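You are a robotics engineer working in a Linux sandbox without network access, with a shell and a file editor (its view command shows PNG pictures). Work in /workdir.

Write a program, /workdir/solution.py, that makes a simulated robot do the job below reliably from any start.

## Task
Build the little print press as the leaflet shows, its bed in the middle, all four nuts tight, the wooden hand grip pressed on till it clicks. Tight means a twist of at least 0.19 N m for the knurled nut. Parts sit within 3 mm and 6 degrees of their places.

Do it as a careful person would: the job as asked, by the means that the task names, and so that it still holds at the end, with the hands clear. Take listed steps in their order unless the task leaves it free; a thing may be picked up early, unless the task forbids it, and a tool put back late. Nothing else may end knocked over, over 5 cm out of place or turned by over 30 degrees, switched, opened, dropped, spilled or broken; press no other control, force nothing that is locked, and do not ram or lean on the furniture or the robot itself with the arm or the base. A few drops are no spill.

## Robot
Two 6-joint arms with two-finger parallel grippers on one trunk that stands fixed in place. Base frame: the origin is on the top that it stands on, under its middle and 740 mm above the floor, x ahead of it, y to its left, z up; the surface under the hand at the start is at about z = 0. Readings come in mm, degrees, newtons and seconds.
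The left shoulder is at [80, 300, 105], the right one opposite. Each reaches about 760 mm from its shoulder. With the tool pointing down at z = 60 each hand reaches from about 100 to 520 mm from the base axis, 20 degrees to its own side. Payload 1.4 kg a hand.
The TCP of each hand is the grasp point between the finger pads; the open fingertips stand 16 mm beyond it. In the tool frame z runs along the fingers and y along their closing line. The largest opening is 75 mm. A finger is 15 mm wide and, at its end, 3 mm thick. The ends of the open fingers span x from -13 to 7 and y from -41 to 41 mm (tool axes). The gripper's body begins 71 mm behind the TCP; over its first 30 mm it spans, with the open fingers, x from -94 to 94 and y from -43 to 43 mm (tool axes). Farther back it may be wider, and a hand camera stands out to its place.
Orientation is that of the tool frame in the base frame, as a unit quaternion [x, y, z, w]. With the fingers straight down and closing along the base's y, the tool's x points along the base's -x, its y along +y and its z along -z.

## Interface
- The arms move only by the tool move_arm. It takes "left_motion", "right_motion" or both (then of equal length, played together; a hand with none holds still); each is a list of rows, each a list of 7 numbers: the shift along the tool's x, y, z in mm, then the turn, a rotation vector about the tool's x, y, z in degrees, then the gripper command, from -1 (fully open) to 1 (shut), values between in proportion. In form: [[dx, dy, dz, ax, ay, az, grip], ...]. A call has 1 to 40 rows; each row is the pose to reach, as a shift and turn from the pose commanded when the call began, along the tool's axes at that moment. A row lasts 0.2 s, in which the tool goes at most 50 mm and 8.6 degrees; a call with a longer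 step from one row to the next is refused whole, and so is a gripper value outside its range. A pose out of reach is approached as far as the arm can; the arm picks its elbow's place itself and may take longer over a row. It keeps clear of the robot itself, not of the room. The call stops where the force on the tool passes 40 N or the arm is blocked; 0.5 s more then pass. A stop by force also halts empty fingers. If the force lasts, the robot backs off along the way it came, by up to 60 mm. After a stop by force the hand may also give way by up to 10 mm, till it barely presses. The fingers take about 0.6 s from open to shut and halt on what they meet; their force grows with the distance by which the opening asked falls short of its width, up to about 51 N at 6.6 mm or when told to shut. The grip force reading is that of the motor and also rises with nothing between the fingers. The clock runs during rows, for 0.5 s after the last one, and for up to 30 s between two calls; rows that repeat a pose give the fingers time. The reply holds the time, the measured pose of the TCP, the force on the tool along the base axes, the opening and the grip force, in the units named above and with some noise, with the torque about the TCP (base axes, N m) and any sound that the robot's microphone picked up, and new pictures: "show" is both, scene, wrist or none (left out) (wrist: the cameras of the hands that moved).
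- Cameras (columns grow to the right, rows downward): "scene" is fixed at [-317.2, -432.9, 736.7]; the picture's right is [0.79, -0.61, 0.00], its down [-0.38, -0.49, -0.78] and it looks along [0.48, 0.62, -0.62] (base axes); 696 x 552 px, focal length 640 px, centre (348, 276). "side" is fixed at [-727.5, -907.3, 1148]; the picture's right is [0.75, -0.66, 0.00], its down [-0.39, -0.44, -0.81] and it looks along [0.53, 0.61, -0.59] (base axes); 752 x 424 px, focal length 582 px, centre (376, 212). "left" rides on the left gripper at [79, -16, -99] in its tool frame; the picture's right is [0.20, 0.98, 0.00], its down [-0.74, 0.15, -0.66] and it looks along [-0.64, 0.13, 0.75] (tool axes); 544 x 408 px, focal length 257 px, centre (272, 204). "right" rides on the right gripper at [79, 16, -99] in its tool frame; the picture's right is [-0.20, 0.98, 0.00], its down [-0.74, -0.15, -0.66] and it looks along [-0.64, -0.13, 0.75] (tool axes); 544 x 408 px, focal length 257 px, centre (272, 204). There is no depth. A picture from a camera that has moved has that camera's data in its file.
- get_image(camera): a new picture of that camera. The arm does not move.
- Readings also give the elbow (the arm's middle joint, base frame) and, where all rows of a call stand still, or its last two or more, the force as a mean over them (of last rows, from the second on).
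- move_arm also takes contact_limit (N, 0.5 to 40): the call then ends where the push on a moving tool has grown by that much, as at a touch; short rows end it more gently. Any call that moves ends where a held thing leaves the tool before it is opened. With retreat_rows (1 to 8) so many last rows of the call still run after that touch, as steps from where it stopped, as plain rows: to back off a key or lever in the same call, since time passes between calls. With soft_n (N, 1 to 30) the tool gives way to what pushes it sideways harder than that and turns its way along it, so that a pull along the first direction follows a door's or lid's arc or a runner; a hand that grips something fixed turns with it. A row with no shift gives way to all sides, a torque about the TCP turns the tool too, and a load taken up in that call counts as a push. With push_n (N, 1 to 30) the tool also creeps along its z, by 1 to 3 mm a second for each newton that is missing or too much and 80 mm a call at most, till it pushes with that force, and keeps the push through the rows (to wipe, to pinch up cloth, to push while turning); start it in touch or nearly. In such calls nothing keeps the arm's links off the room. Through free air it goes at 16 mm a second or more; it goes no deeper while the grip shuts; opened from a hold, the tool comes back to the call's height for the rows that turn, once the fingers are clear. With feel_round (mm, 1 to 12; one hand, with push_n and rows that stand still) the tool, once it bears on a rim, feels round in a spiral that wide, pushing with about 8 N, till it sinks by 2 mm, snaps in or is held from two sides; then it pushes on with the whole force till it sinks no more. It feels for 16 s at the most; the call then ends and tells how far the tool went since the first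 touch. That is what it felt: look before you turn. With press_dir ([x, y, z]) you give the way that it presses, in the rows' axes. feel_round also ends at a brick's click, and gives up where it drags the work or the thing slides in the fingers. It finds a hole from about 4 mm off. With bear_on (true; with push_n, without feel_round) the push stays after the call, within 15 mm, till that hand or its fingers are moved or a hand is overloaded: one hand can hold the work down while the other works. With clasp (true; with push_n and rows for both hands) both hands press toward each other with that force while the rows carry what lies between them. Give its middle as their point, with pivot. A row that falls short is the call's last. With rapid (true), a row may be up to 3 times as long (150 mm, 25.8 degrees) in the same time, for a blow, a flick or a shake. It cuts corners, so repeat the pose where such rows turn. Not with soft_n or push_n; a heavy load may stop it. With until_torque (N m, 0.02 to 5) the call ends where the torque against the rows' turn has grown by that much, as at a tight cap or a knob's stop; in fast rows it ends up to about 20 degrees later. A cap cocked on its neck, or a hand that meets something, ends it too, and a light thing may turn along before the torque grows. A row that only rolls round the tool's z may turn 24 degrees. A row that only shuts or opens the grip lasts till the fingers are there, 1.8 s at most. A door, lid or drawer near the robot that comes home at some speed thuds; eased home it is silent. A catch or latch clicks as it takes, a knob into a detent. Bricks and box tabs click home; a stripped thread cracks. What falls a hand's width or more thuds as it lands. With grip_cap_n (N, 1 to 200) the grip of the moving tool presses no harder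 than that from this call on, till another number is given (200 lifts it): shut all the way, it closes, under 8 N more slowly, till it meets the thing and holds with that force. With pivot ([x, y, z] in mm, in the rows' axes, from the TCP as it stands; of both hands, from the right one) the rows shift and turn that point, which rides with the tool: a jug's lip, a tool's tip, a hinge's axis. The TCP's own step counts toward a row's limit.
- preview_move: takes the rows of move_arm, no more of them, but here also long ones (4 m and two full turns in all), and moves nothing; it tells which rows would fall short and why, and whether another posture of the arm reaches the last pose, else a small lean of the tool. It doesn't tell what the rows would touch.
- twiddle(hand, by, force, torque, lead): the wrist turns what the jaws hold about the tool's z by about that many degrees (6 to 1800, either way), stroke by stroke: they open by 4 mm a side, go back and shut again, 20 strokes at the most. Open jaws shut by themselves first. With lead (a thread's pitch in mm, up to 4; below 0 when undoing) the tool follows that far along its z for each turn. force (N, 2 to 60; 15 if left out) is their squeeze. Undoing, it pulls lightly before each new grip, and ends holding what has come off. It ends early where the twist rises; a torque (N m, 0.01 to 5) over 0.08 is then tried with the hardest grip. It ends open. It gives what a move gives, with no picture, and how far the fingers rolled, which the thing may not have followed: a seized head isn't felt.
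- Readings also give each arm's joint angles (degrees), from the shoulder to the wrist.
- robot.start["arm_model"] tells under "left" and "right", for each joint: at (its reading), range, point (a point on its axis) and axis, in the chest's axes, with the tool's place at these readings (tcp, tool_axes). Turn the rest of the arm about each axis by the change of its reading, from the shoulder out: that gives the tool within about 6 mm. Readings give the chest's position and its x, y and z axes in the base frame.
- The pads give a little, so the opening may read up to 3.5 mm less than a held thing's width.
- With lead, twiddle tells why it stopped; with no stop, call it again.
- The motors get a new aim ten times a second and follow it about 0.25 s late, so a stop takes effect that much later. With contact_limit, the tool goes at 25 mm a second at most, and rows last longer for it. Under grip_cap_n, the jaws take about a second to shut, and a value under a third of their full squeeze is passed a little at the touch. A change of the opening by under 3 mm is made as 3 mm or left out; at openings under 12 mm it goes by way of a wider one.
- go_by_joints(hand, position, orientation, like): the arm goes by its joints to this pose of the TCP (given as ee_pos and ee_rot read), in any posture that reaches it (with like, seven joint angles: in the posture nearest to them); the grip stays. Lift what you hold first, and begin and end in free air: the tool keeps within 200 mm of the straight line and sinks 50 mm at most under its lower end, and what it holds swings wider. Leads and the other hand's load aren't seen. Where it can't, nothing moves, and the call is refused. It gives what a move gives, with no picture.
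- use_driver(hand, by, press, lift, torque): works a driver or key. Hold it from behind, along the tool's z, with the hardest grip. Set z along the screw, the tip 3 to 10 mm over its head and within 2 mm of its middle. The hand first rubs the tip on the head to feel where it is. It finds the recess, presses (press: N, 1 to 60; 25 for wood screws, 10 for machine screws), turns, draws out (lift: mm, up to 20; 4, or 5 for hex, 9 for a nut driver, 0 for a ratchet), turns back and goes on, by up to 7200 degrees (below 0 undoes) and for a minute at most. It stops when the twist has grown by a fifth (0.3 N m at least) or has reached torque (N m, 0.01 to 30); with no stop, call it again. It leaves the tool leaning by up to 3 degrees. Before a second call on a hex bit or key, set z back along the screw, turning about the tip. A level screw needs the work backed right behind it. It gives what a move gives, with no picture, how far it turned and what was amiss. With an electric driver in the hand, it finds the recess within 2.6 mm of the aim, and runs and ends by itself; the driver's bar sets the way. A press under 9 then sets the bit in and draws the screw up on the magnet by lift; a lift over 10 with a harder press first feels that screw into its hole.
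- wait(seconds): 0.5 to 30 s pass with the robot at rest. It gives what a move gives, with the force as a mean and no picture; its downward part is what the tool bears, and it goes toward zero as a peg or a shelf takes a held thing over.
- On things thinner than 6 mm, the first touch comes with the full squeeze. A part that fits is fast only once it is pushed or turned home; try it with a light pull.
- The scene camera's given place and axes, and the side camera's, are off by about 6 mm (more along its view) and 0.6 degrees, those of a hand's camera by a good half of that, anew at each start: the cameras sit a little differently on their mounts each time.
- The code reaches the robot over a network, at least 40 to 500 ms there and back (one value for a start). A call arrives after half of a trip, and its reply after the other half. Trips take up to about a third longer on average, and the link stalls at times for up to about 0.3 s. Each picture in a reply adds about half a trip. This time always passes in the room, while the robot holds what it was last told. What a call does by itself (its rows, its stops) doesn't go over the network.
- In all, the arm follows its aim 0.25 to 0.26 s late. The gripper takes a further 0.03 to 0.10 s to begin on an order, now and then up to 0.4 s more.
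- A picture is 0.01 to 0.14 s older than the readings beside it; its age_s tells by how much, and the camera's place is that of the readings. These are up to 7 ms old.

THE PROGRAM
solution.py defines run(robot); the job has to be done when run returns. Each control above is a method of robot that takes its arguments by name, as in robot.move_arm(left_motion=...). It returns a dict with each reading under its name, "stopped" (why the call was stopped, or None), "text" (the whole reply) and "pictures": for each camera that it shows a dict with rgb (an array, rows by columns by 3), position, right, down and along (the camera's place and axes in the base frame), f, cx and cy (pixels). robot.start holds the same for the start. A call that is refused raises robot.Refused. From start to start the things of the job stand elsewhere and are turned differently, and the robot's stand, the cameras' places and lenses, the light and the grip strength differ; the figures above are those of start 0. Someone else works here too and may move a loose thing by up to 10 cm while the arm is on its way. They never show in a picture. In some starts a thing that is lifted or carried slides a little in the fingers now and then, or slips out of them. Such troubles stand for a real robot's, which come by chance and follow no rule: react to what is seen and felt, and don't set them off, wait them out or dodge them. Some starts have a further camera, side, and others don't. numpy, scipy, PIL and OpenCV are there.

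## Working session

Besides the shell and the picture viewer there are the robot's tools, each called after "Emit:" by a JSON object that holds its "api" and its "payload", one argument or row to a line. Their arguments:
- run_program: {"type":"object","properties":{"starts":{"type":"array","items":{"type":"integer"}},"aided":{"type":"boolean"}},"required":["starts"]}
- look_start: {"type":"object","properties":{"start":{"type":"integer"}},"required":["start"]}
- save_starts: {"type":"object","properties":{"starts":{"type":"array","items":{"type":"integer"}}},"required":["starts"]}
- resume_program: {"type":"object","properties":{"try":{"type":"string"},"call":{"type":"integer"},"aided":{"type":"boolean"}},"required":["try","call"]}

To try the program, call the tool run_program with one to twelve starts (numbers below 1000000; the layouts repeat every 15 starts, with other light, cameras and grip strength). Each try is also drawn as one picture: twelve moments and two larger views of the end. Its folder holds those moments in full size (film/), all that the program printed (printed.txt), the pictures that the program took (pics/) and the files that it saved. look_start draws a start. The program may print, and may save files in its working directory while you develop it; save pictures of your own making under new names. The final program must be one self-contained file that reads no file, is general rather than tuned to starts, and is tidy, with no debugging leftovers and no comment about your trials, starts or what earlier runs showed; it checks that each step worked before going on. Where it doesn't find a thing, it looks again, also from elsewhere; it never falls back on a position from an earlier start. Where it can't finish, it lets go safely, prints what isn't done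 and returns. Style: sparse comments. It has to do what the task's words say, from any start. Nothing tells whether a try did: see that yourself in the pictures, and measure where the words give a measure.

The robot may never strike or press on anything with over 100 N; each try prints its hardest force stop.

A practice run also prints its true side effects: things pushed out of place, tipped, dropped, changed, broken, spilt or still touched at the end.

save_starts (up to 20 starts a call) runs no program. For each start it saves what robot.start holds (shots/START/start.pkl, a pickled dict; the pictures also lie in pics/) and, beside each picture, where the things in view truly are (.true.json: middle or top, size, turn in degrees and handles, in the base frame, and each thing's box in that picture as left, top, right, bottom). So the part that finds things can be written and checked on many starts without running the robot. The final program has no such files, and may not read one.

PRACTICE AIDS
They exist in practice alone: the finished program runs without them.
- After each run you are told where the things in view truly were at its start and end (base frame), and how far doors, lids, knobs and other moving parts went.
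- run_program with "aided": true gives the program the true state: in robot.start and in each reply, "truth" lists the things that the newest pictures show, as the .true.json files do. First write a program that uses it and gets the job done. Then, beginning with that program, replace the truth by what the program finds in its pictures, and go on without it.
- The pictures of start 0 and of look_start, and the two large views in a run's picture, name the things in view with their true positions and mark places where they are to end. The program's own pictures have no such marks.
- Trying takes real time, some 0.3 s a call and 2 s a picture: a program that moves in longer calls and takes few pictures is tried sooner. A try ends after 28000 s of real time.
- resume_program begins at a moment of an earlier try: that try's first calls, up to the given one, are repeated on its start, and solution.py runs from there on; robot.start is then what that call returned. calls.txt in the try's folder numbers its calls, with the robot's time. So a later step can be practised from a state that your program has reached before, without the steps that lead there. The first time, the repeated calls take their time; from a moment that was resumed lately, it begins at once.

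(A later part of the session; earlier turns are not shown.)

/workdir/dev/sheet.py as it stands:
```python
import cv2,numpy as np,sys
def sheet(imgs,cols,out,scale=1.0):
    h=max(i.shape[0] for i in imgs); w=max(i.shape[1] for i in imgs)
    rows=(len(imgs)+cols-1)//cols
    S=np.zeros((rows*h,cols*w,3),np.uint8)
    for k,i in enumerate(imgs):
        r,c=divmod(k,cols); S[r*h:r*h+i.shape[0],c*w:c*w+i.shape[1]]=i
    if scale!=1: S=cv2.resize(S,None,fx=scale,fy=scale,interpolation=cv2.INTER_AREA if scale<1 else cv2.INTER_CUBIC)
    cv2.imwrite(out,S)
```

View /workdir/v/a.png

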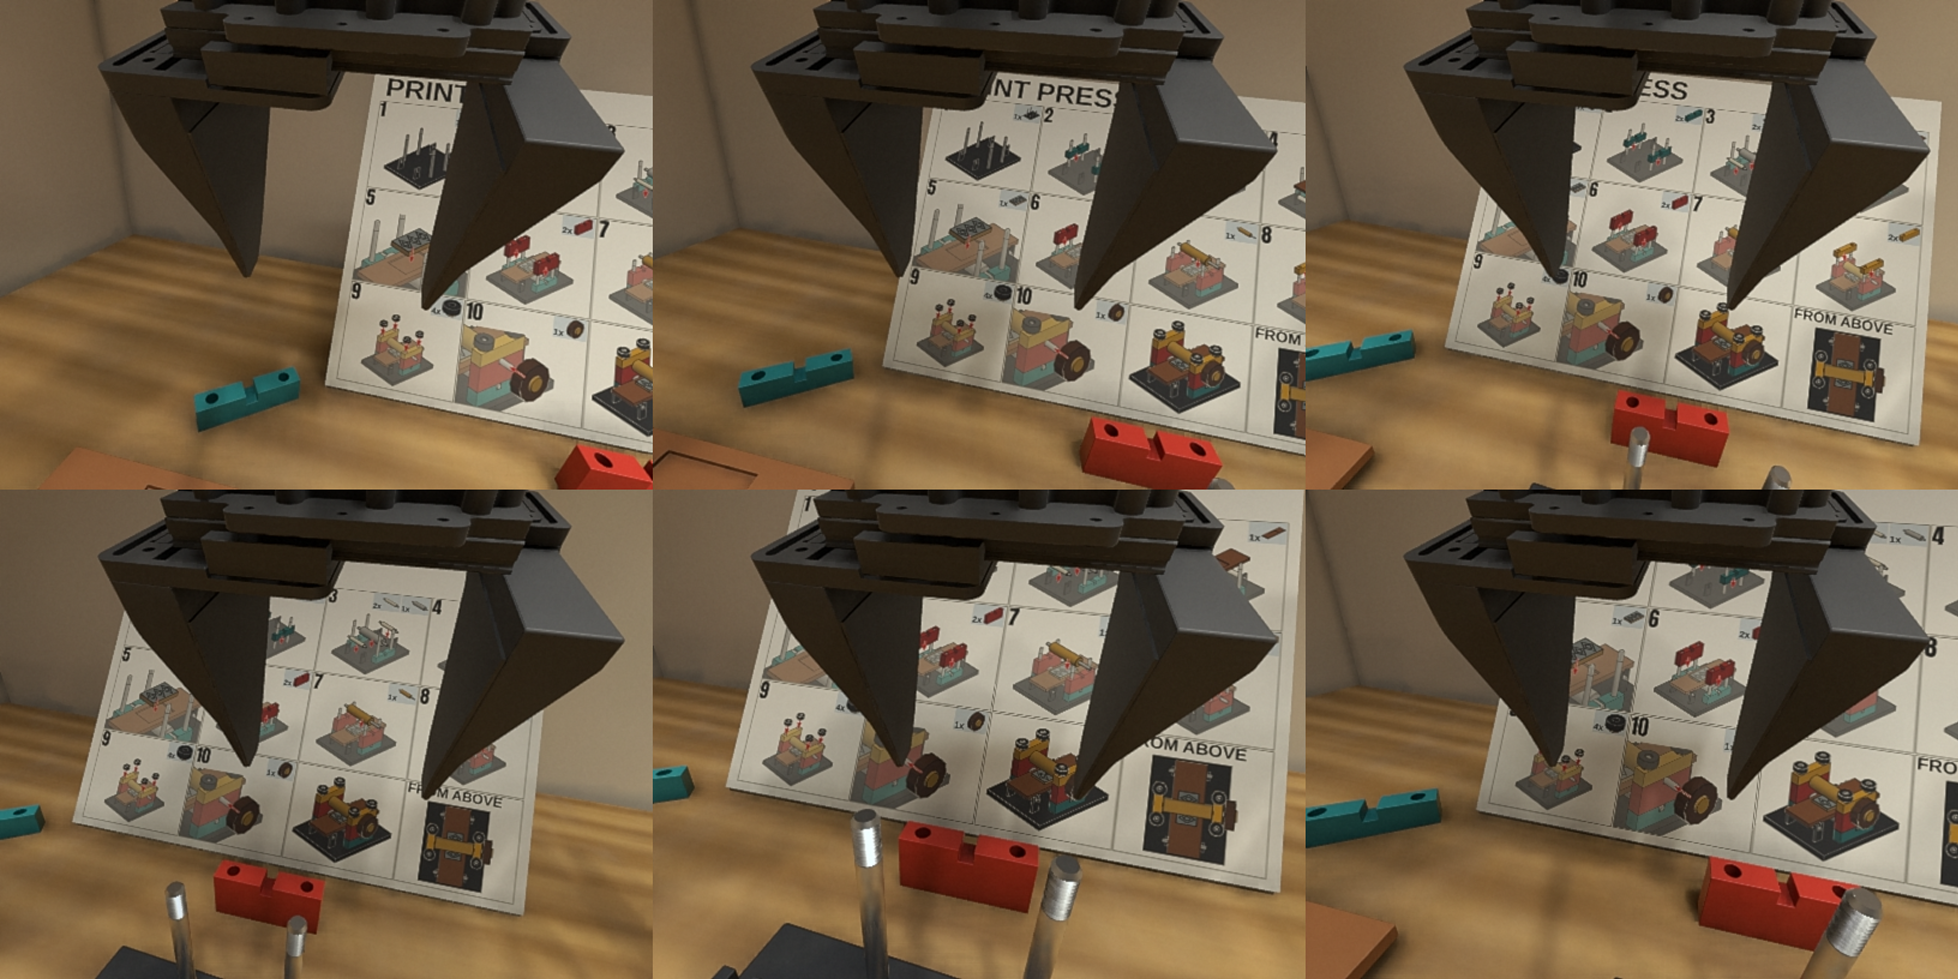

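```bash
cd /workdir; cat > dev/kin.py <<'E'
import numpy as np
from scipy.spatial.transform import Rotation as Rot
def Rz(a): return Rot.from_euler('z',a,degrees=True).as_matrix()
def Ry(a): return Rot.from_euler('y',a,degrees=True).as_matrix()
def Rx(a): return Rot.from_euler('x',a,degrees=True).as_matrix()
DOWN=np.diag([-1.,1,-1])
def T(R=None,p=None):
    M=np.eye(4)
    if R is not None: M[:3,:3]=R
    if p is not None: M[:3,3]=p
    return M
def inv(M):
    return T(M[:3,:3].T,-M[:3,:3].T@M[:3,3])
def rv(w): return Rot.from_rotvec(w).as_matrix()
def logR(R): return Rot.from_matrix(R).as_rotvec()
IDX=[0,1,3,4,5,6]
class Kin:
    def __init__(s,start,side):
        m=start['arm_model'][side]
        s.q0=np.array(m['at'])[IDX]; s.lim=np.array(m['range'])[IDX]
        s.pt=np.array(m['point'])[IDX]+[0,0,105]; s.ax=np.array(m['axis'])[IDX]; s.ax/=np.linalg.norm(s.ax,axis=1)[:,None]
        R=Rot.from_matrix(np.array(m['tool_axes']).T).as_matrix()
        s.M0=T(R,np.array(m['tcp'])+[0,0,105])
    def fk(s,q,full=False):
        M=np.eye(4); P=[];A=[]
        for i in range(6):
            P.append(M[:3,:3]@s.pt[i]+M[:3,3]); A.append(M[:3,:3]@s.ax[i])
            R=rv(s.ax[i]*np.radians(q[i]-s.q0[i])); M=M@T(R,s.pt[i]-R@s.pt[i])
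        M=M@s.M0
        return (M,np.array(P),np.array(A)) if full else M
    def ik(s,M,q=None):
        q=s.q0.copy() if q is None else np.array(q,float)
        for it in range(60):
            F,P,A=s.fk(q,True)
            e=np.r_[M[:3,3]-F[:3,3],200*logR(M[:3,:3]@F[:3,:3].T)]
            if np.abs(e).max()<0.02: break
            J=np.c_[np.cross(A,F[:3,3]-P),200*A].T
            d=np.degrees(np.linalg.solve(J.T@J+4*np.eye(6),J.T@e))
            q+=d*min(1,25/np.abs(d).max())
        margin=np.minimum(q-s.lim[:,0],s.lim[:,1]-q).min() if np.abs(e).max()<0.1 else -99
        return q,margin
E
python3 -c "
import sys; sys.path.insert(0,'dev')
from kin import *
import pickle
np.set_printoptions(precision=2,suppress=True,linewidth=150)
for s in (0,3,7):
  st=pickle.load(open(f'shots/{s}/start.pkl','rb'))
  for side in ('left','right'):
    K=Kin(st,side)
    q=np.array([0,0,90,0,90,0.])
    M,P,A=K.fk(q,True); print(side,M[:3].ravel()); print(P.ravel(), A.ravel())
K=Kin(st,'left')
print(K.fk([35.3, 22.2, 66.9, 69.3, 104.0, 32.6]))
# max z for vertical tool at different r, yaw
for yaw in (0,90):
  for x in (150,200,250,300,350,400,450,500,550,600):
    zs=[z for z in range(0,300,10) if K.ik(T(Rz(yaw)@DOWN,[x,300,z]))[1]>0]
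    print(yaw,x,(min(zs),max(zs)) if zs else None)
"
```

```text
left [ -0.     0.     1.   565.26   0.     1.    -0.   300.    -1.     0.    -0.   385.06]
[ 60.   300.    64.1   80.   300.   105.    79.98 299.94 369.02 324.95 299.97 429.   398.92 299.96 468.49 434.26 300.   429.05] [ 0.  0. -1.  0.  1.  0.  0.  1. -0.  0.  1. -0.  0. -0.  1. -1.  0.  0.]
right [   0.     -0.      1.    565.33    0.      1.      0.   -299.94   -1.      0.      0.    385.03]
[  60.   -300.     64.1    80.   -299.99  105.     79.94 -300.    368.97  325.02 -299.94  429.08  398.99 -300.02  468.55  434.32 -300.    429.1 ] [ 0.  0.  1. -0.  1.  0. -0.  1.  0. -0.  1. -0.  0.  0. -1.  1.  0.  0.]
left [  0.     0.     1.   565.29  -0.     1.    -0.   300.03  -1.    -0.     0.   385.1 ]
[ 60.   300.    64.1   80.   299.99 105.    80.02 300.   369.09 325.01 299.94 429.07 399.02 300.02 468.56 434.31 300.02 429.06] [ 0.  0. -1.  0.  1.  0.  0.  1.  0.  0.  1.  0. -0.  0.  1. -1.  0. -0.]
right [   0.      0.      1.    565.3     0.      1.     -0.   -300.05   -1.      0.      0.    385.05]
[  60.   -300.     64.1    80.   -299.99  105.     79.94 -299.96  369.06  324.97 -299.96  429.05  398.92 -300.04  468.59  434.27 -300.07  429.07] [ 0.  0.  1.  0.  1.  0.  0.  1.  0.  0.  1.  0.  0. -0. -1.  1. -0.  0.]
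left [ -0.     0.     1.   565.35  -0.     1.    -0.   300.    -1.    -0.    -0.   384.95]
[ 60.   300.    64.1   80.   299.99 105.    79.98 299.98 369.06 325.01 299.97 429.03 399.05 300.04 468.46 434.31 299.97 429.03] [ 0.  0. -1.  0.  1.  0.  0.  1.  0.  0.  1.  0.  0. -0.  1. -1.  0.  0.]
right [  -0.     -0.      1.    565.22   -0.      1.      0.   -299.97   -1.     -0.     -0.    385.03]
[  60.   -300.     64.1    80.   -299.97  105.     79.99 -299.96  369.02  324.98 -299.93  429.01  398.93 -299.97  468.54  434.28 -300.03  429.01] [ 0.  0.  1. -0.  1.  0. -0.  1. -0. -0.  1. -0.  0.  0. -1.  1.  0. -0.]
[[ -0.9    0.     0.43 411.12]
 [ -0.     1.    -0.01  72.47]
 [ -0.43  -0.01  -0.9  175.4 ]
 [  0.     0.     0.     1.  ]]
0 150 (0, 140)
0 200 (0, 160)
0 250 (0, 170)
0 300 (0, 170)
0 350 (0, 170)
0 400 (0, 150)
0 450 (0, 120)
0 500 (0, 60)
0 550 None
0 600 None
90 150 (0, 120)
90 200 (0, 150)
90 250 (0, 170)
90 300 (0, 170)
90 350 (0, 170)
90 400 (0, 160)
90 450 (0, 140)
90 500 (0, 110)
90 550 (0, 50)
90 600 None
```

```bash
cd /workdir; cat > dev/rob.py <<'E'
import numpy as np, json, pickle
from kin import *
np.set_printoptions(precision=2,suppress=True,linewidth=170)
def campose(pic):
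    R=Rot.from_matrix(np.c_[pic['right'],pic['down'],pic['along']]).as_matrix()
    return T(R,pic['position'])
class Log:
    def __init__(s): s.L=[]
    def add(s,tag,r):
        s.L.append((tag,r))
    def save(s): pickle.dump(s.L,open('log.pkl','wb'))
LOG=Log()
class Arm:
    def __init__(s,robot,side):
        s.r=robot; s.side=side; st=robot.start; s.g=-1
        st0=pickle.load(open('/workdir/shots/0/start.pkl','rb'))
        s.K=Kin(st0,side); s.upd(st)
        s.cmd=s.M.copy()
        s.X=inv(T(Rot.from_quat(st0[side+'_ee_rot']).as_matrix(),st0[side+'_ee_pos']))@campose(st0['pictures'][side])
    def upd(s,r):
        s.last=r
        s.M=T(Rot.from_quat(r[s.side+'_ee_rot']).as_matrix(),r[s.side+'_ee_pos']); s.q=np.array(r[s.side+'_joint angles'])[IDX]
    def send(s,poses,show='none',tag='',**k):
        r=None
        for i in range(0,len(poses),40):
            ch=poses[i:i+40]; rows=[]
            for M in ch:
                D=inv(s.cmd)@M; rows.append([float(x) for x in np.r_[D[:3,3],np.degrees(logR(D[:3,:3])),s.g]])
            r=s.r.move_arm(**{s.side+'_motion':rows},show=show if i+40>=len(poses) else 'none',**k); s.upd(r); s.cmd=ch[-1]
            if r['stopped'] or 'out of reach' in r['text']:
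                s.cmd=s.M.copy(); print('!!',r['stopped'],[l for l in r['text'].split('\n') if 'reach' in l]); break
        e=inv(s.cmd)@s.M
        print(tag,s.side,s.M[:3,3],'err',s.M[:3,3]-s.cmd[:3,3],np.degrees(logR(s.M[:3,:3]@s.cmd[:3,:3].T)),'F',r[s.side+'_force'],'q',s.q,'gap',r[s.side+'_finger_gap'],r['clock'])
        LOG.add(tag,r)
        return r
    def line(s,M,step=30,ang=7,A=None):
        A=s.cmd if A is None else A
        d=M[:3,3]-A[:3,3]; w=logR(A[:3,:3].T@M[:3,:3])
        n=int(max(1,np.ceil(np.linalg.norm(d)/step),np.ceil(np.degrees(np.linalg.norm(w))/ang)))
        return [T(A[:3,:3]@rv(w*i/n),A[:3,3]+d*i/n) for i in range(1,n+1)]
    def go(s,M,show='none',hold=2,step=30,**k):
        return s.send(s.line(M,step)+[M]*hold,show,**k)
    def goj(s,M,show='none',zmin=135,**k):
        q0,_=s.K.ik(s.cmd,s.q); q1,m=s.K.ik(M)
        assert m>0,(q1,m)
        P=[];A=s.cmd
        for t in np.linspace(0,1,12)[1:]:
            B=s.K.fk(q0+(q1-q0)*t)
            if t<1 and B[2,3]<zmin: print('low',B[2,3])
            P+=s.line(B,A=A,step=40,ang=8); A=B
        return s.send(P+[M,M],show,**k)
    def view(s,tgt,dist,yaw,pitch,pix=(272,110),side=0):
        R=Rz(yaw)@Rx(side)@Ry(-pitch)@DOWN
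        d=np.array([(pix[0]-272)/256.7,(pix[1]-204)/256.7,1]); d*=dist/np.linalg.norm(d)
        pt=s.X[:3,:3]@d+s.X[:3,3]
        return T(R,np.array(tgt)-R@pt)
def ray(pic,u,v):
    return np.array(pic['along'])+np.array(pic['right'])*(u-pic['cx'])/pic['f']+np.array(pic['down'])*(v-pic['cy'])/pic['f']
def onz(pic,u,v,z=0):
    d=ray(pic,u,v); p=np.array(pic['position']); return p+d*(z-p[2])/d[2]
E
python3 -c "
import sys; sys.path.insert(0,'dev')
from rob import *
st=pickle.load(open(f'shots/3/start.pkl','rb'))
p=st['pictures']['scene']
print('leaflet br',onz(p,329,170), 'wheel',onz(p,500,150,25),'nut',onz(p,409,278,14))
for z in (150,200,230,260): print(z,onz(p,273,0,z),onz(p,55,107,z))
st=pickle.load(open(f'shots/5/start.pkl','rb'))
p=st['pictures']['scene']
print('leaflet',onz(p,349,168),onz(p,171,296),onz(p,113,244))
for z in (150,200,230,260): print(z,onz(p,293,38,z),onz(p,77,125,z))
for s in (0,3,7,9):
  st=pickle.load(open(f'shots/{s}/start.pkl','rb'))
  for side in ('left','right'):
    X=inv(T(Rot.from_quat(st[side+'_ee_rot']).as_matrix(),st[side+'_ee_pos']))@campose(st['pictures'][side]); print(side,np.round(X[:3],3).ravel().tolist())
"
```

```text
leaflet br [ 446.29 -100.18    0.  ] wheel [ 242.43 -354.14   25.  ] nut [168.4  -27.74  14.  ]
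150 [ 742.97 -230.68  150.  ] [780.33 231.39 150.  ]
200 [ 687.16 -189.37  200.  ] [722.32 245.4  200.  ]
230 [ 653.68 -164.59  230.  ] [687.52 253.81 230.  ]
260 [ 620.2  -139.81  260.  ] [652.71 262.21 260.  ]
leaflet [ 532.67 -107.36    0.  ] [431.65 351.81   0.  ] [613.91 374.61   0.  ]
150 [ 827.36 -181.4   150.  ] [779.33 330.37 150.  ]
200 [ 736.72 -122.34  200.  ] [692.45 349.39 200.  ]
230 [682.34 -86.9  230.  ] [640.32 360.8  230.  ]
260 [627.96 -51.47 260.  ] [588.19 372.21 260.  ]
left [0.202, -0.737, -0.644, 79.675, 0.979, 0.15, 0.136, -17.371, -0.004, -0.659, 0.752, -99.043]
right [-0.202, -0.739, -0.643, 79.669, 0.979, -0.154, -0.131, 16.075, -0.002, -0.656, 0.755, -99.284]
left [0.202, -0.74, -0.641, 78.375, 0.979, 0.153, 0.133, -17.678, -0.0, -0.655, 0.756, -98.809]
right [-0.202, -0.74, -0.641, 78.766, 0.979, -0.151, -0.134, 15.079, 0.002, -0.655, 0.756, -99.543]
left [0.2, -0.739, -0.643, 78.207, 0.98, 0.15, 0.132, -17.225, -0.001, -0.657, 0.754, -99.21]
right [-0.204, -0.738, -0.643, 78.695, 0.979, -0.155, -0.133, 15.022, -0.002, -0.656, 0.754, -98.955]
left [0.202, -0.739, -0.643, 79.964, 0.979, 0.152, 0.133, -15.572, -0.001, -0.657, 0.754, -98.767]
right [-0.203, -0.738, -0.643, 79.208, 0.979, -0.152, -0.135, 17.52, 0.002, -0.657, 0.753, -99.572]
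```

```bash
cd /workdir; cat > dev/top.py <<'E'
from rob import *
import cv2
def topview(pic,z=0,x=(-100,750),y=(-750,750),s=1.0):
    X,Y=np.meshgrid(np.arange(x[1],x[0],-1/s),np.arange(y[1],y[0],-1/s),indexing='ij')
    P=np.stack([X,Y,0*X+z],-1)-pic['position']
    w=P@pic['along']; w[w<1]=1e-3
    u=P@pic['right']/w*pic['f']+pic['cx']-.5; v=P@pic['down']/w*pic['f']+pic['cy']-.5
    im=cv2.remap(np.ascontiguousarray(pic['rgb'][:,:,::-1]),u.astype('f4'),v.astype('f4'),cv2.INTER_LINEAR)
    for gx in range(-100,800,100):
        cv2.line(im,(0,int((x[1]-gx)*s)),(im.shape[1],int((x[1]-gx)*s)),(255,255,0) if gx==500 else (90,90,90),1)
    for gy in range(-700,800,100):
        cv2.line(im,(int((y[1]-gy)*s),0),(int((y[1]-gy)*s),im.shape[0]),(255,255,0) if gy==0 else (90,90,90),1)
    return im
E
python3 -c "
import sys; sys.path.insert(0,'dev')
from top import *
from sheet import *
ims=[]
for s in (0,2,3,5,7,8,9,11,13):
  st=pickle.load(open(f'shots/{s}/start.pkl','rb')); im=topview(st['pictures']['scene'],s=0.45); cv2.putText(im,str(s),(10,30),0,1,(0,255,0),2); ims.append(im)
sheet(ims,3,'v/a.png')
"
```

```text
(no output)
```

View /workdir/v/a.png

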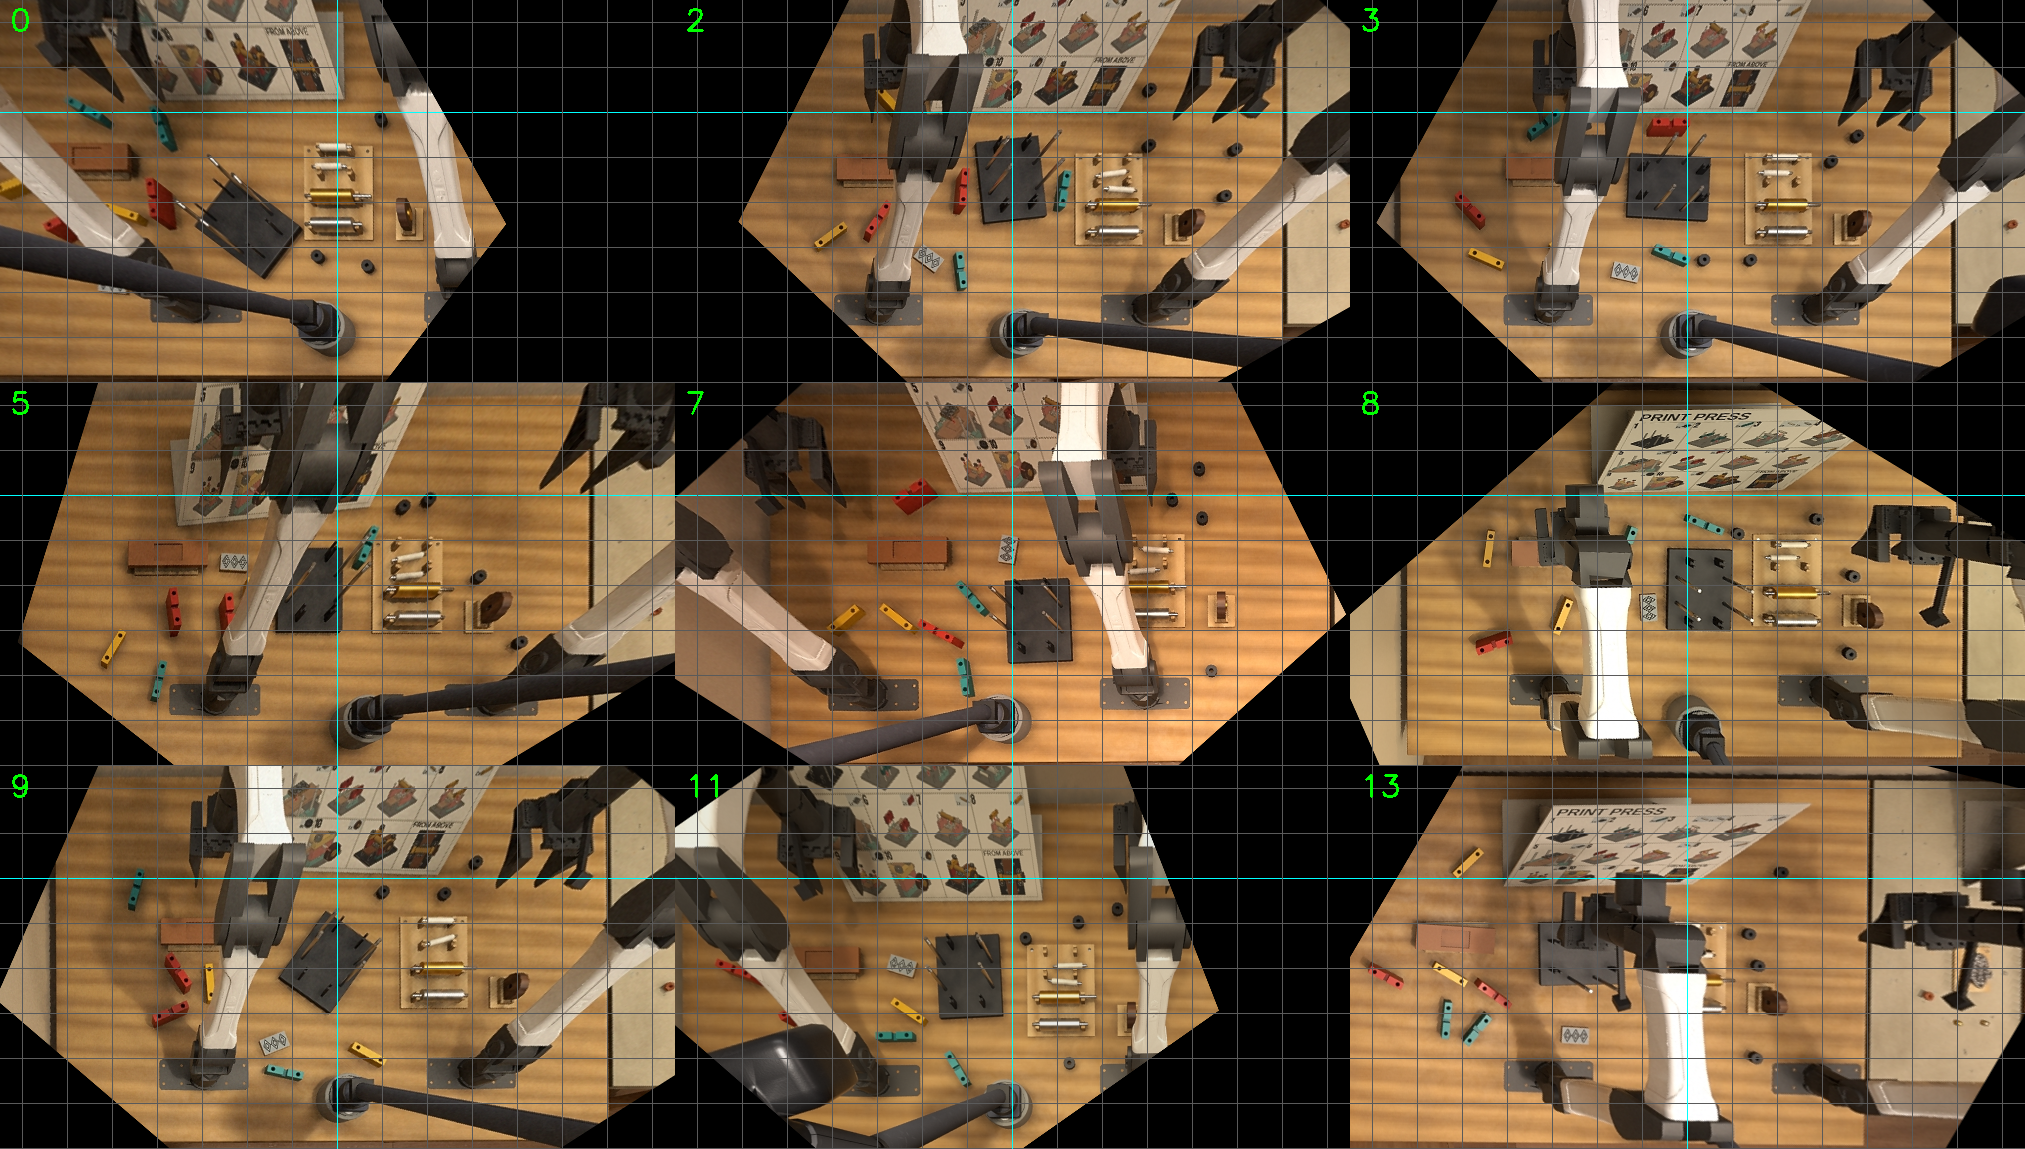

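```bash
cd /workdir; cat > solution.py <<'E'
import sys; sys.path.insert(0,'/workdir/dev')
from rob import *
def run(robot):
    L=Arm(robot,'left'); R=Arm(robot,'right')
    def look(A,tag,M,via=True):
        q,m=A.K.ik(M)
        if m<1: print(tag,'unreachable',q); return
        A.goj(M,show='wrist',tag=tag,zmin=0)
    up=np.array([np.sin(np.radians(22)),0,np.cos(np.radians(22))])
    def panel(r,c): return np.array([503,150-100*c,0])+up*(220-86*r)
    L.go(T(Ry(-25)@DOWN,[380,280,200]))
    for r,c in ((1,0),(0,1),(0,2),(1,2)):
        look(L,f'leaf{r}{c}',L.view(panel(r,c),175,0,25 if r else 35,pix=(272,150)))
    look(L,'base1',L.view([330,34,30],290,-35,5,pix=(272,105)))
    look(L,'base2',L.view([330,34,30],260,-80,5,pix=(272,105)))
    look(L,'base3',L.view([330,34,30],270,0,10,pix=(272,105)))
    look(L,'teal',L.view([178,31,15],180,-60,0,pix=(272,105))@T(p=[0,0,-30]))
    look(L,'lino',L.view([143,128,5],180,-60,0,pix=(272,105)))
    look(L,'yoke',L.view([169,438,15],170,60,0,pix=(272,105)))
    look(L,'yoke2',L.view([169,438,15],170,60,30,pix=(272,105)))
    look(L,'red',L.view([272,474,25],170,40,15,pix=(272,105)))
    look(L,'bed',L.view([370,310,17],200,0,0,pix=(272,105)))
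    look(L,'bed2',L.view([370,310,17],200,0,35,pix=(272,105)))
    L.go(T(Ry(-25)@DOWN,[350,330,200]))
    R.go(T(Ry(-25)@DOWN,[380,-280,200]))
    for r,c in ((0,3),(1,3)):
        look(R,f'leaf{r}{c}',R.view(panel(r,c),175,0,25 if r else 35,pix=(272,150)))
    R.go(T(Ry(-10)@DOWN,[400,-170,150]))
    look(R,'leaf23',R.view(panel(2,3),175,0,10,pix=(272,150)))
    R.go(T(Ry(-10)@DOWN,[380,-200,150]))
    look(R,'rack',R.view([360,-215,15],180,0,0,pix=(272,105)))
    look(R,'rack2',R.view([260,-225,20],180,0,0,pix=(272,105)))
    look(R,'brassend',R.view([285,-285,22],160,90,0,pix=(272,130)))
    look(R,'wheel',R.view([242,-360,30],170,0,0,pix=(272,105)))
    look(R,'wheel2',R.view([242,-360,30],170,80,20,pix=(272,120)))
    look(R,'wheel',R.view([242,-360,30],190,0,0,pix=(272,105)))
    look(R,'wheel3',R.view([242,-360,30],170,-85,20,pix=(272,120)))
    look(R,'nut',R.view([387,-328,10],160,0,0,pix=(272,120)))
    LOG.save()
E
```

```text
(no output)
```

Emit:
{"api": "run_program", "payload": {
  "starts": [3]
}}

```text
start 3: the program ran to its end; ended at 81 s after 24 calls; force stops 0; side effects: none; picture: runs/004_start3/film.png
truly, at the start (base frame, mm): press base middle [330.0, 34.0, 55.0], turned -3.0 degrees; short bearing block middle [178.0, 31.0, 11.0], turned -22.0 degrees; short bearing block middle [465.0, 311.0, 11.0], turned -144.0 degrees; tall bearing block middle [272.0, 474.0, 19.0], turned 133.0 degrees; tall bearing block middle [455.0, 40.0, 19.0], turned -180.0 degrees; yoke middle [172.0, 271.0, 10.0], turned 127.0 degrees; yoke middle [169.0, 438.0, 10.0], turned 156.0 degrees; plain steel roller middle [225.0, -215.0, 22.0], turned 90.0 degrees; brass drive roller middle [285.0, -225.0, 22.0], turned 90.0 degrees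; white guide roller middle [361.0, -203.0, 11.0], turned 42.0 degrees; white guide roller middle [390.0, -215.0, 21.0], turned 90.0 degrees; press bed middle [370.0, 310.0, 17.0], turned 0.0 degrees; lino block middle [143.0, 128.0, 4.0], turned 167.0 degrees; knurled nut middle [443.0, -386.0, 8.0], turned 100.0 degrees; knurled nut middle [387.0, -328.0, 8.0], turned -69.0 degrees; knurled nut middle [168.0, -147.0, 8.0], turned 129.0 degrees
truly, at the end (base frame, mm): press base middle [330.0, 34.0, 55.0], turned -3.0 degrees; short bearing block middle [178.0, 31.0, 11.0], turned -22.0 degrees; short bearing block middle [465.0, 311.0, 11.0], turned -144.0 degrees; tall bearing block middle [272.0, 474.0, 19.0], turned 133.0 degrees; tall bearing block middle [455.0, 40.0, 19.0], turned -180.0 degrees; yoke middle [172.0, 271.0, 10.0], turned 127.0 degrees; yoke middle [169.0, 438.0, 10.0], turned 156.0 degrees; plain steel roller middle [225.0, -215.0, 22.0], turned 90.0 degrees; brass drive roller middle [285.0, -225.0, 22.0], turned 90.0 degrees; white guide roller middle [361.0, -203.0, 11.0], turned 42.0 degrees; white guide roller middle [390.0, -215.0, 21.0], turned 90.0 degrees; press bed middle [370.0, 310.0, 17.0], turned 0.0 degrees; lino block middle [143.0, 128.0, 4.0], turned 167.0 degrees; knurled nut middle [443.0, -386.0, 8.0], turned 100.0 degrees; knurled nut middle [387.0, -328.0, 8.0], turned -69.0 degrees; knurled nut middle [168.0, -147.0, 8.0], turned 129.0 degrees
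  -0.47] [ 0.55 -0.    0.8 ] F [-1.1, -0.3, 0.0] q [-40.6  -2.5 114.6  52.6  90.4   0.1] gap 75.1 27.4
bed left [380.9 314.1 105.7] err [-1.6   1.39 -0.07] [ 0.34 -0.69  0.46] F [-1.2, 0.2, 0.7] q [-2.1 19.9 85.4 74.  90.3 -1.6] gap 75.1 30.8
bed2 left [327.4 314.9  96.9] err [-1.92  2.19  0.02] [ 0.7  -0.02  0.46] F [0.9, 0.1, 0.3] q [ -3.5 -23.3 133.5  34.8  88.8  -2.9] gap 75.1 34.2
 left [350.5 332.2 197.1] err [ 0.5  2.2 -2.9] [ 0.71 -0.54  0.51] F [0.0, 0.4, -0.7] q [-6.6 -7.5 96.1 66.1 88.  -5.8] gap 75.1 36.2
 right [ 378.1 -281.5  200.7] err [-1.9 -1.5  0.7] [0.09 0.51 0.14] F [1.4, -0.3, 0.2] q [ 3.6 -0.8 88.8 67.5 91.3  3.2] gap 75.1 38.1
leaf03 unreachable [ 19.24  43.09  22.78  80.61 100.9   15.95]
leaf13 right [ 527.3 -147.3  171.5] err [0.19 1.81 0.29] [ 0.37 -0.29  0.43] F [-1.8, -0.7, -1.0] q [19.2 45.5 30.3 80.  97.6 17.2] gap 75.1 41.4
 right [ 399.8 -172.2  147.6] err [-0.2 -2.2 -2.4] [-0.46  0.24 -0.04] F [2.0, -0.2, 0.4] q [20.  21.6 72.7 76.7 93.8 19.7] gap 75.1 43.7
leaf23 right [ 508.4 -149.2   98.1] err [ 0.46 -0.09  1.47] [ 0.02 -0.67 -0.23] F [-3.3, -1.6, 0.0] q [18.1 53.9 31.  85.  93.3 18.1] gap 75.1 47.0
 right [ 382.2 -200.1  150.8] err [ 2.2 -0.1  0.8] [-0.31  0.24 -0.37] F [0.2, 0.6, 0.5] q [16.6 15.5 80.1 75.1 93.1 16.7] gap 75.1 49.2
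rack right [ 380.4 -220.3   84.8] err [ 0.82 -1.34 -0.16] [-0.11  0.   -0.23] F [0.0, -0.7, 1.1] q [12.4 22.7 86.4 70.9 90.1 12.6] gap 75.1 52.5
rack2 right [ 279.1 -230.    88.3] err [-0.48 -1.04 -1.66] [-0.11  0.23  0.46] F [0.4, -0.5, 0.6] q [ 15.    1.  112.   67.3  90.1  14.6] gap 75.1 55.9
brassend right [ 286.6 -272.    68.1] err [-1.08 -0.6   0.28] [-0.08  0.41 -0.16] F [-0.2, 0.3, -0.5] q [ 17.6  -5.6 123.   63.   90.  -72.3] gap 75.1 61.5
wheel right [ 265.7 -364.7   91.8] err [ 0.78 -0.07  1.25] [-0.23 -0.11  0.34] F [-0.7, 0.1, -0.5] q [-14.4  -2.6 114.8  67.7  90.1 -14.6] gap 75.1 67.2
wheel2 right [ 244.4 -366.3   88.9] err [ 0.45 -0.24 -0.07] [-0.35  0.34 -0.16] F [-0.2, -0.8, 0.4] q [ -23.8  -14.1  124.1   75.1   71.1 -104.5] gap 75.1 70.6
wheel right [ 257.1 -363.3  108.8] err [-1.14 -0.01 -0.56] [0.23 0.11 0.23] F [-0.4, 0.1, -0.8] q [-14.8  -4.7 112.8  72.1  89.9 -15. ] gap 75.1 74.0
wheel3 right [ 238.6 -354.2   88.9] err [ 0.05  0.45 -0.07] [0.27 0.11 0.25] F [1.2, -0.7, 0.2] q [-12.5 -21.7 129.2  66.4 108.8  71.2] gap 75.1 77.8
nut right [ 405.8 -331.    56.7] err [ 0.11  0.74 -1.43] [-0.23  0.   -0.23] F [0.2, -0.8, 0.3] q [-4.5 27.6 85.7 66.7 90.2 -4.3] gap 75.1 81.2
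```

```bash
cd /workdir; cat > dev/show.py <<'E'
import pickle,sys,cv2,numpy as np
sys.path.insert(0,'/workdir/dev')
from sheet import sheet
def pics(run):
    L=pickle.load(open(f'/workdir/runs/{run}/log.pkl','rb')); out=[]
    for tag,r in L:
        for c,p in r.get('pictures',{}).items(): out.append((tag,c,p,r))
    return out
def bgr(p,flip=True):
    im=p['rgb'][:,:,::-1]
    return np.ascontiguousarray(im[::-1,::-1] if flip else im)
def lab(im,t):
    im=im.copy(); cv2.putText(im,str(t),(5,18),0,.6,(0,255,0),2); return im
E
python3 -c "
import sys; sys.path.insert(0,'dev')
from show import *
P=pics('004_start3'); print([t for t,*_ in P])
ims=[lab(cv2.resize(bgr(p)[110:408,130:430],None,fx=2.2,fy=2.2,interpolation=cv2.INTER_CUBIC),t) for t,c,p,r in P if t.startswith('leaf')]
sheet(ims,3,'v/a.png')
ims=[lab(bgr(p),t) for t,c,p,r in P if not t.startswith('leaf')]
sheet(ims[:9],3,'v/b.png',1.2); sheet(ims[9:],3,'v/c.png',1.2)
"
```

```text
['leaf10', 'base3', 'teal', 'lino', 'yoke', 'yoke2', 'red', 'bed', 'bed2', 'leaf13', 'leaf23', 'rack', 'rack2', 'brassend', 'wheel', 'wheel2', 'wheel', 'wheel3', 'nut']
```

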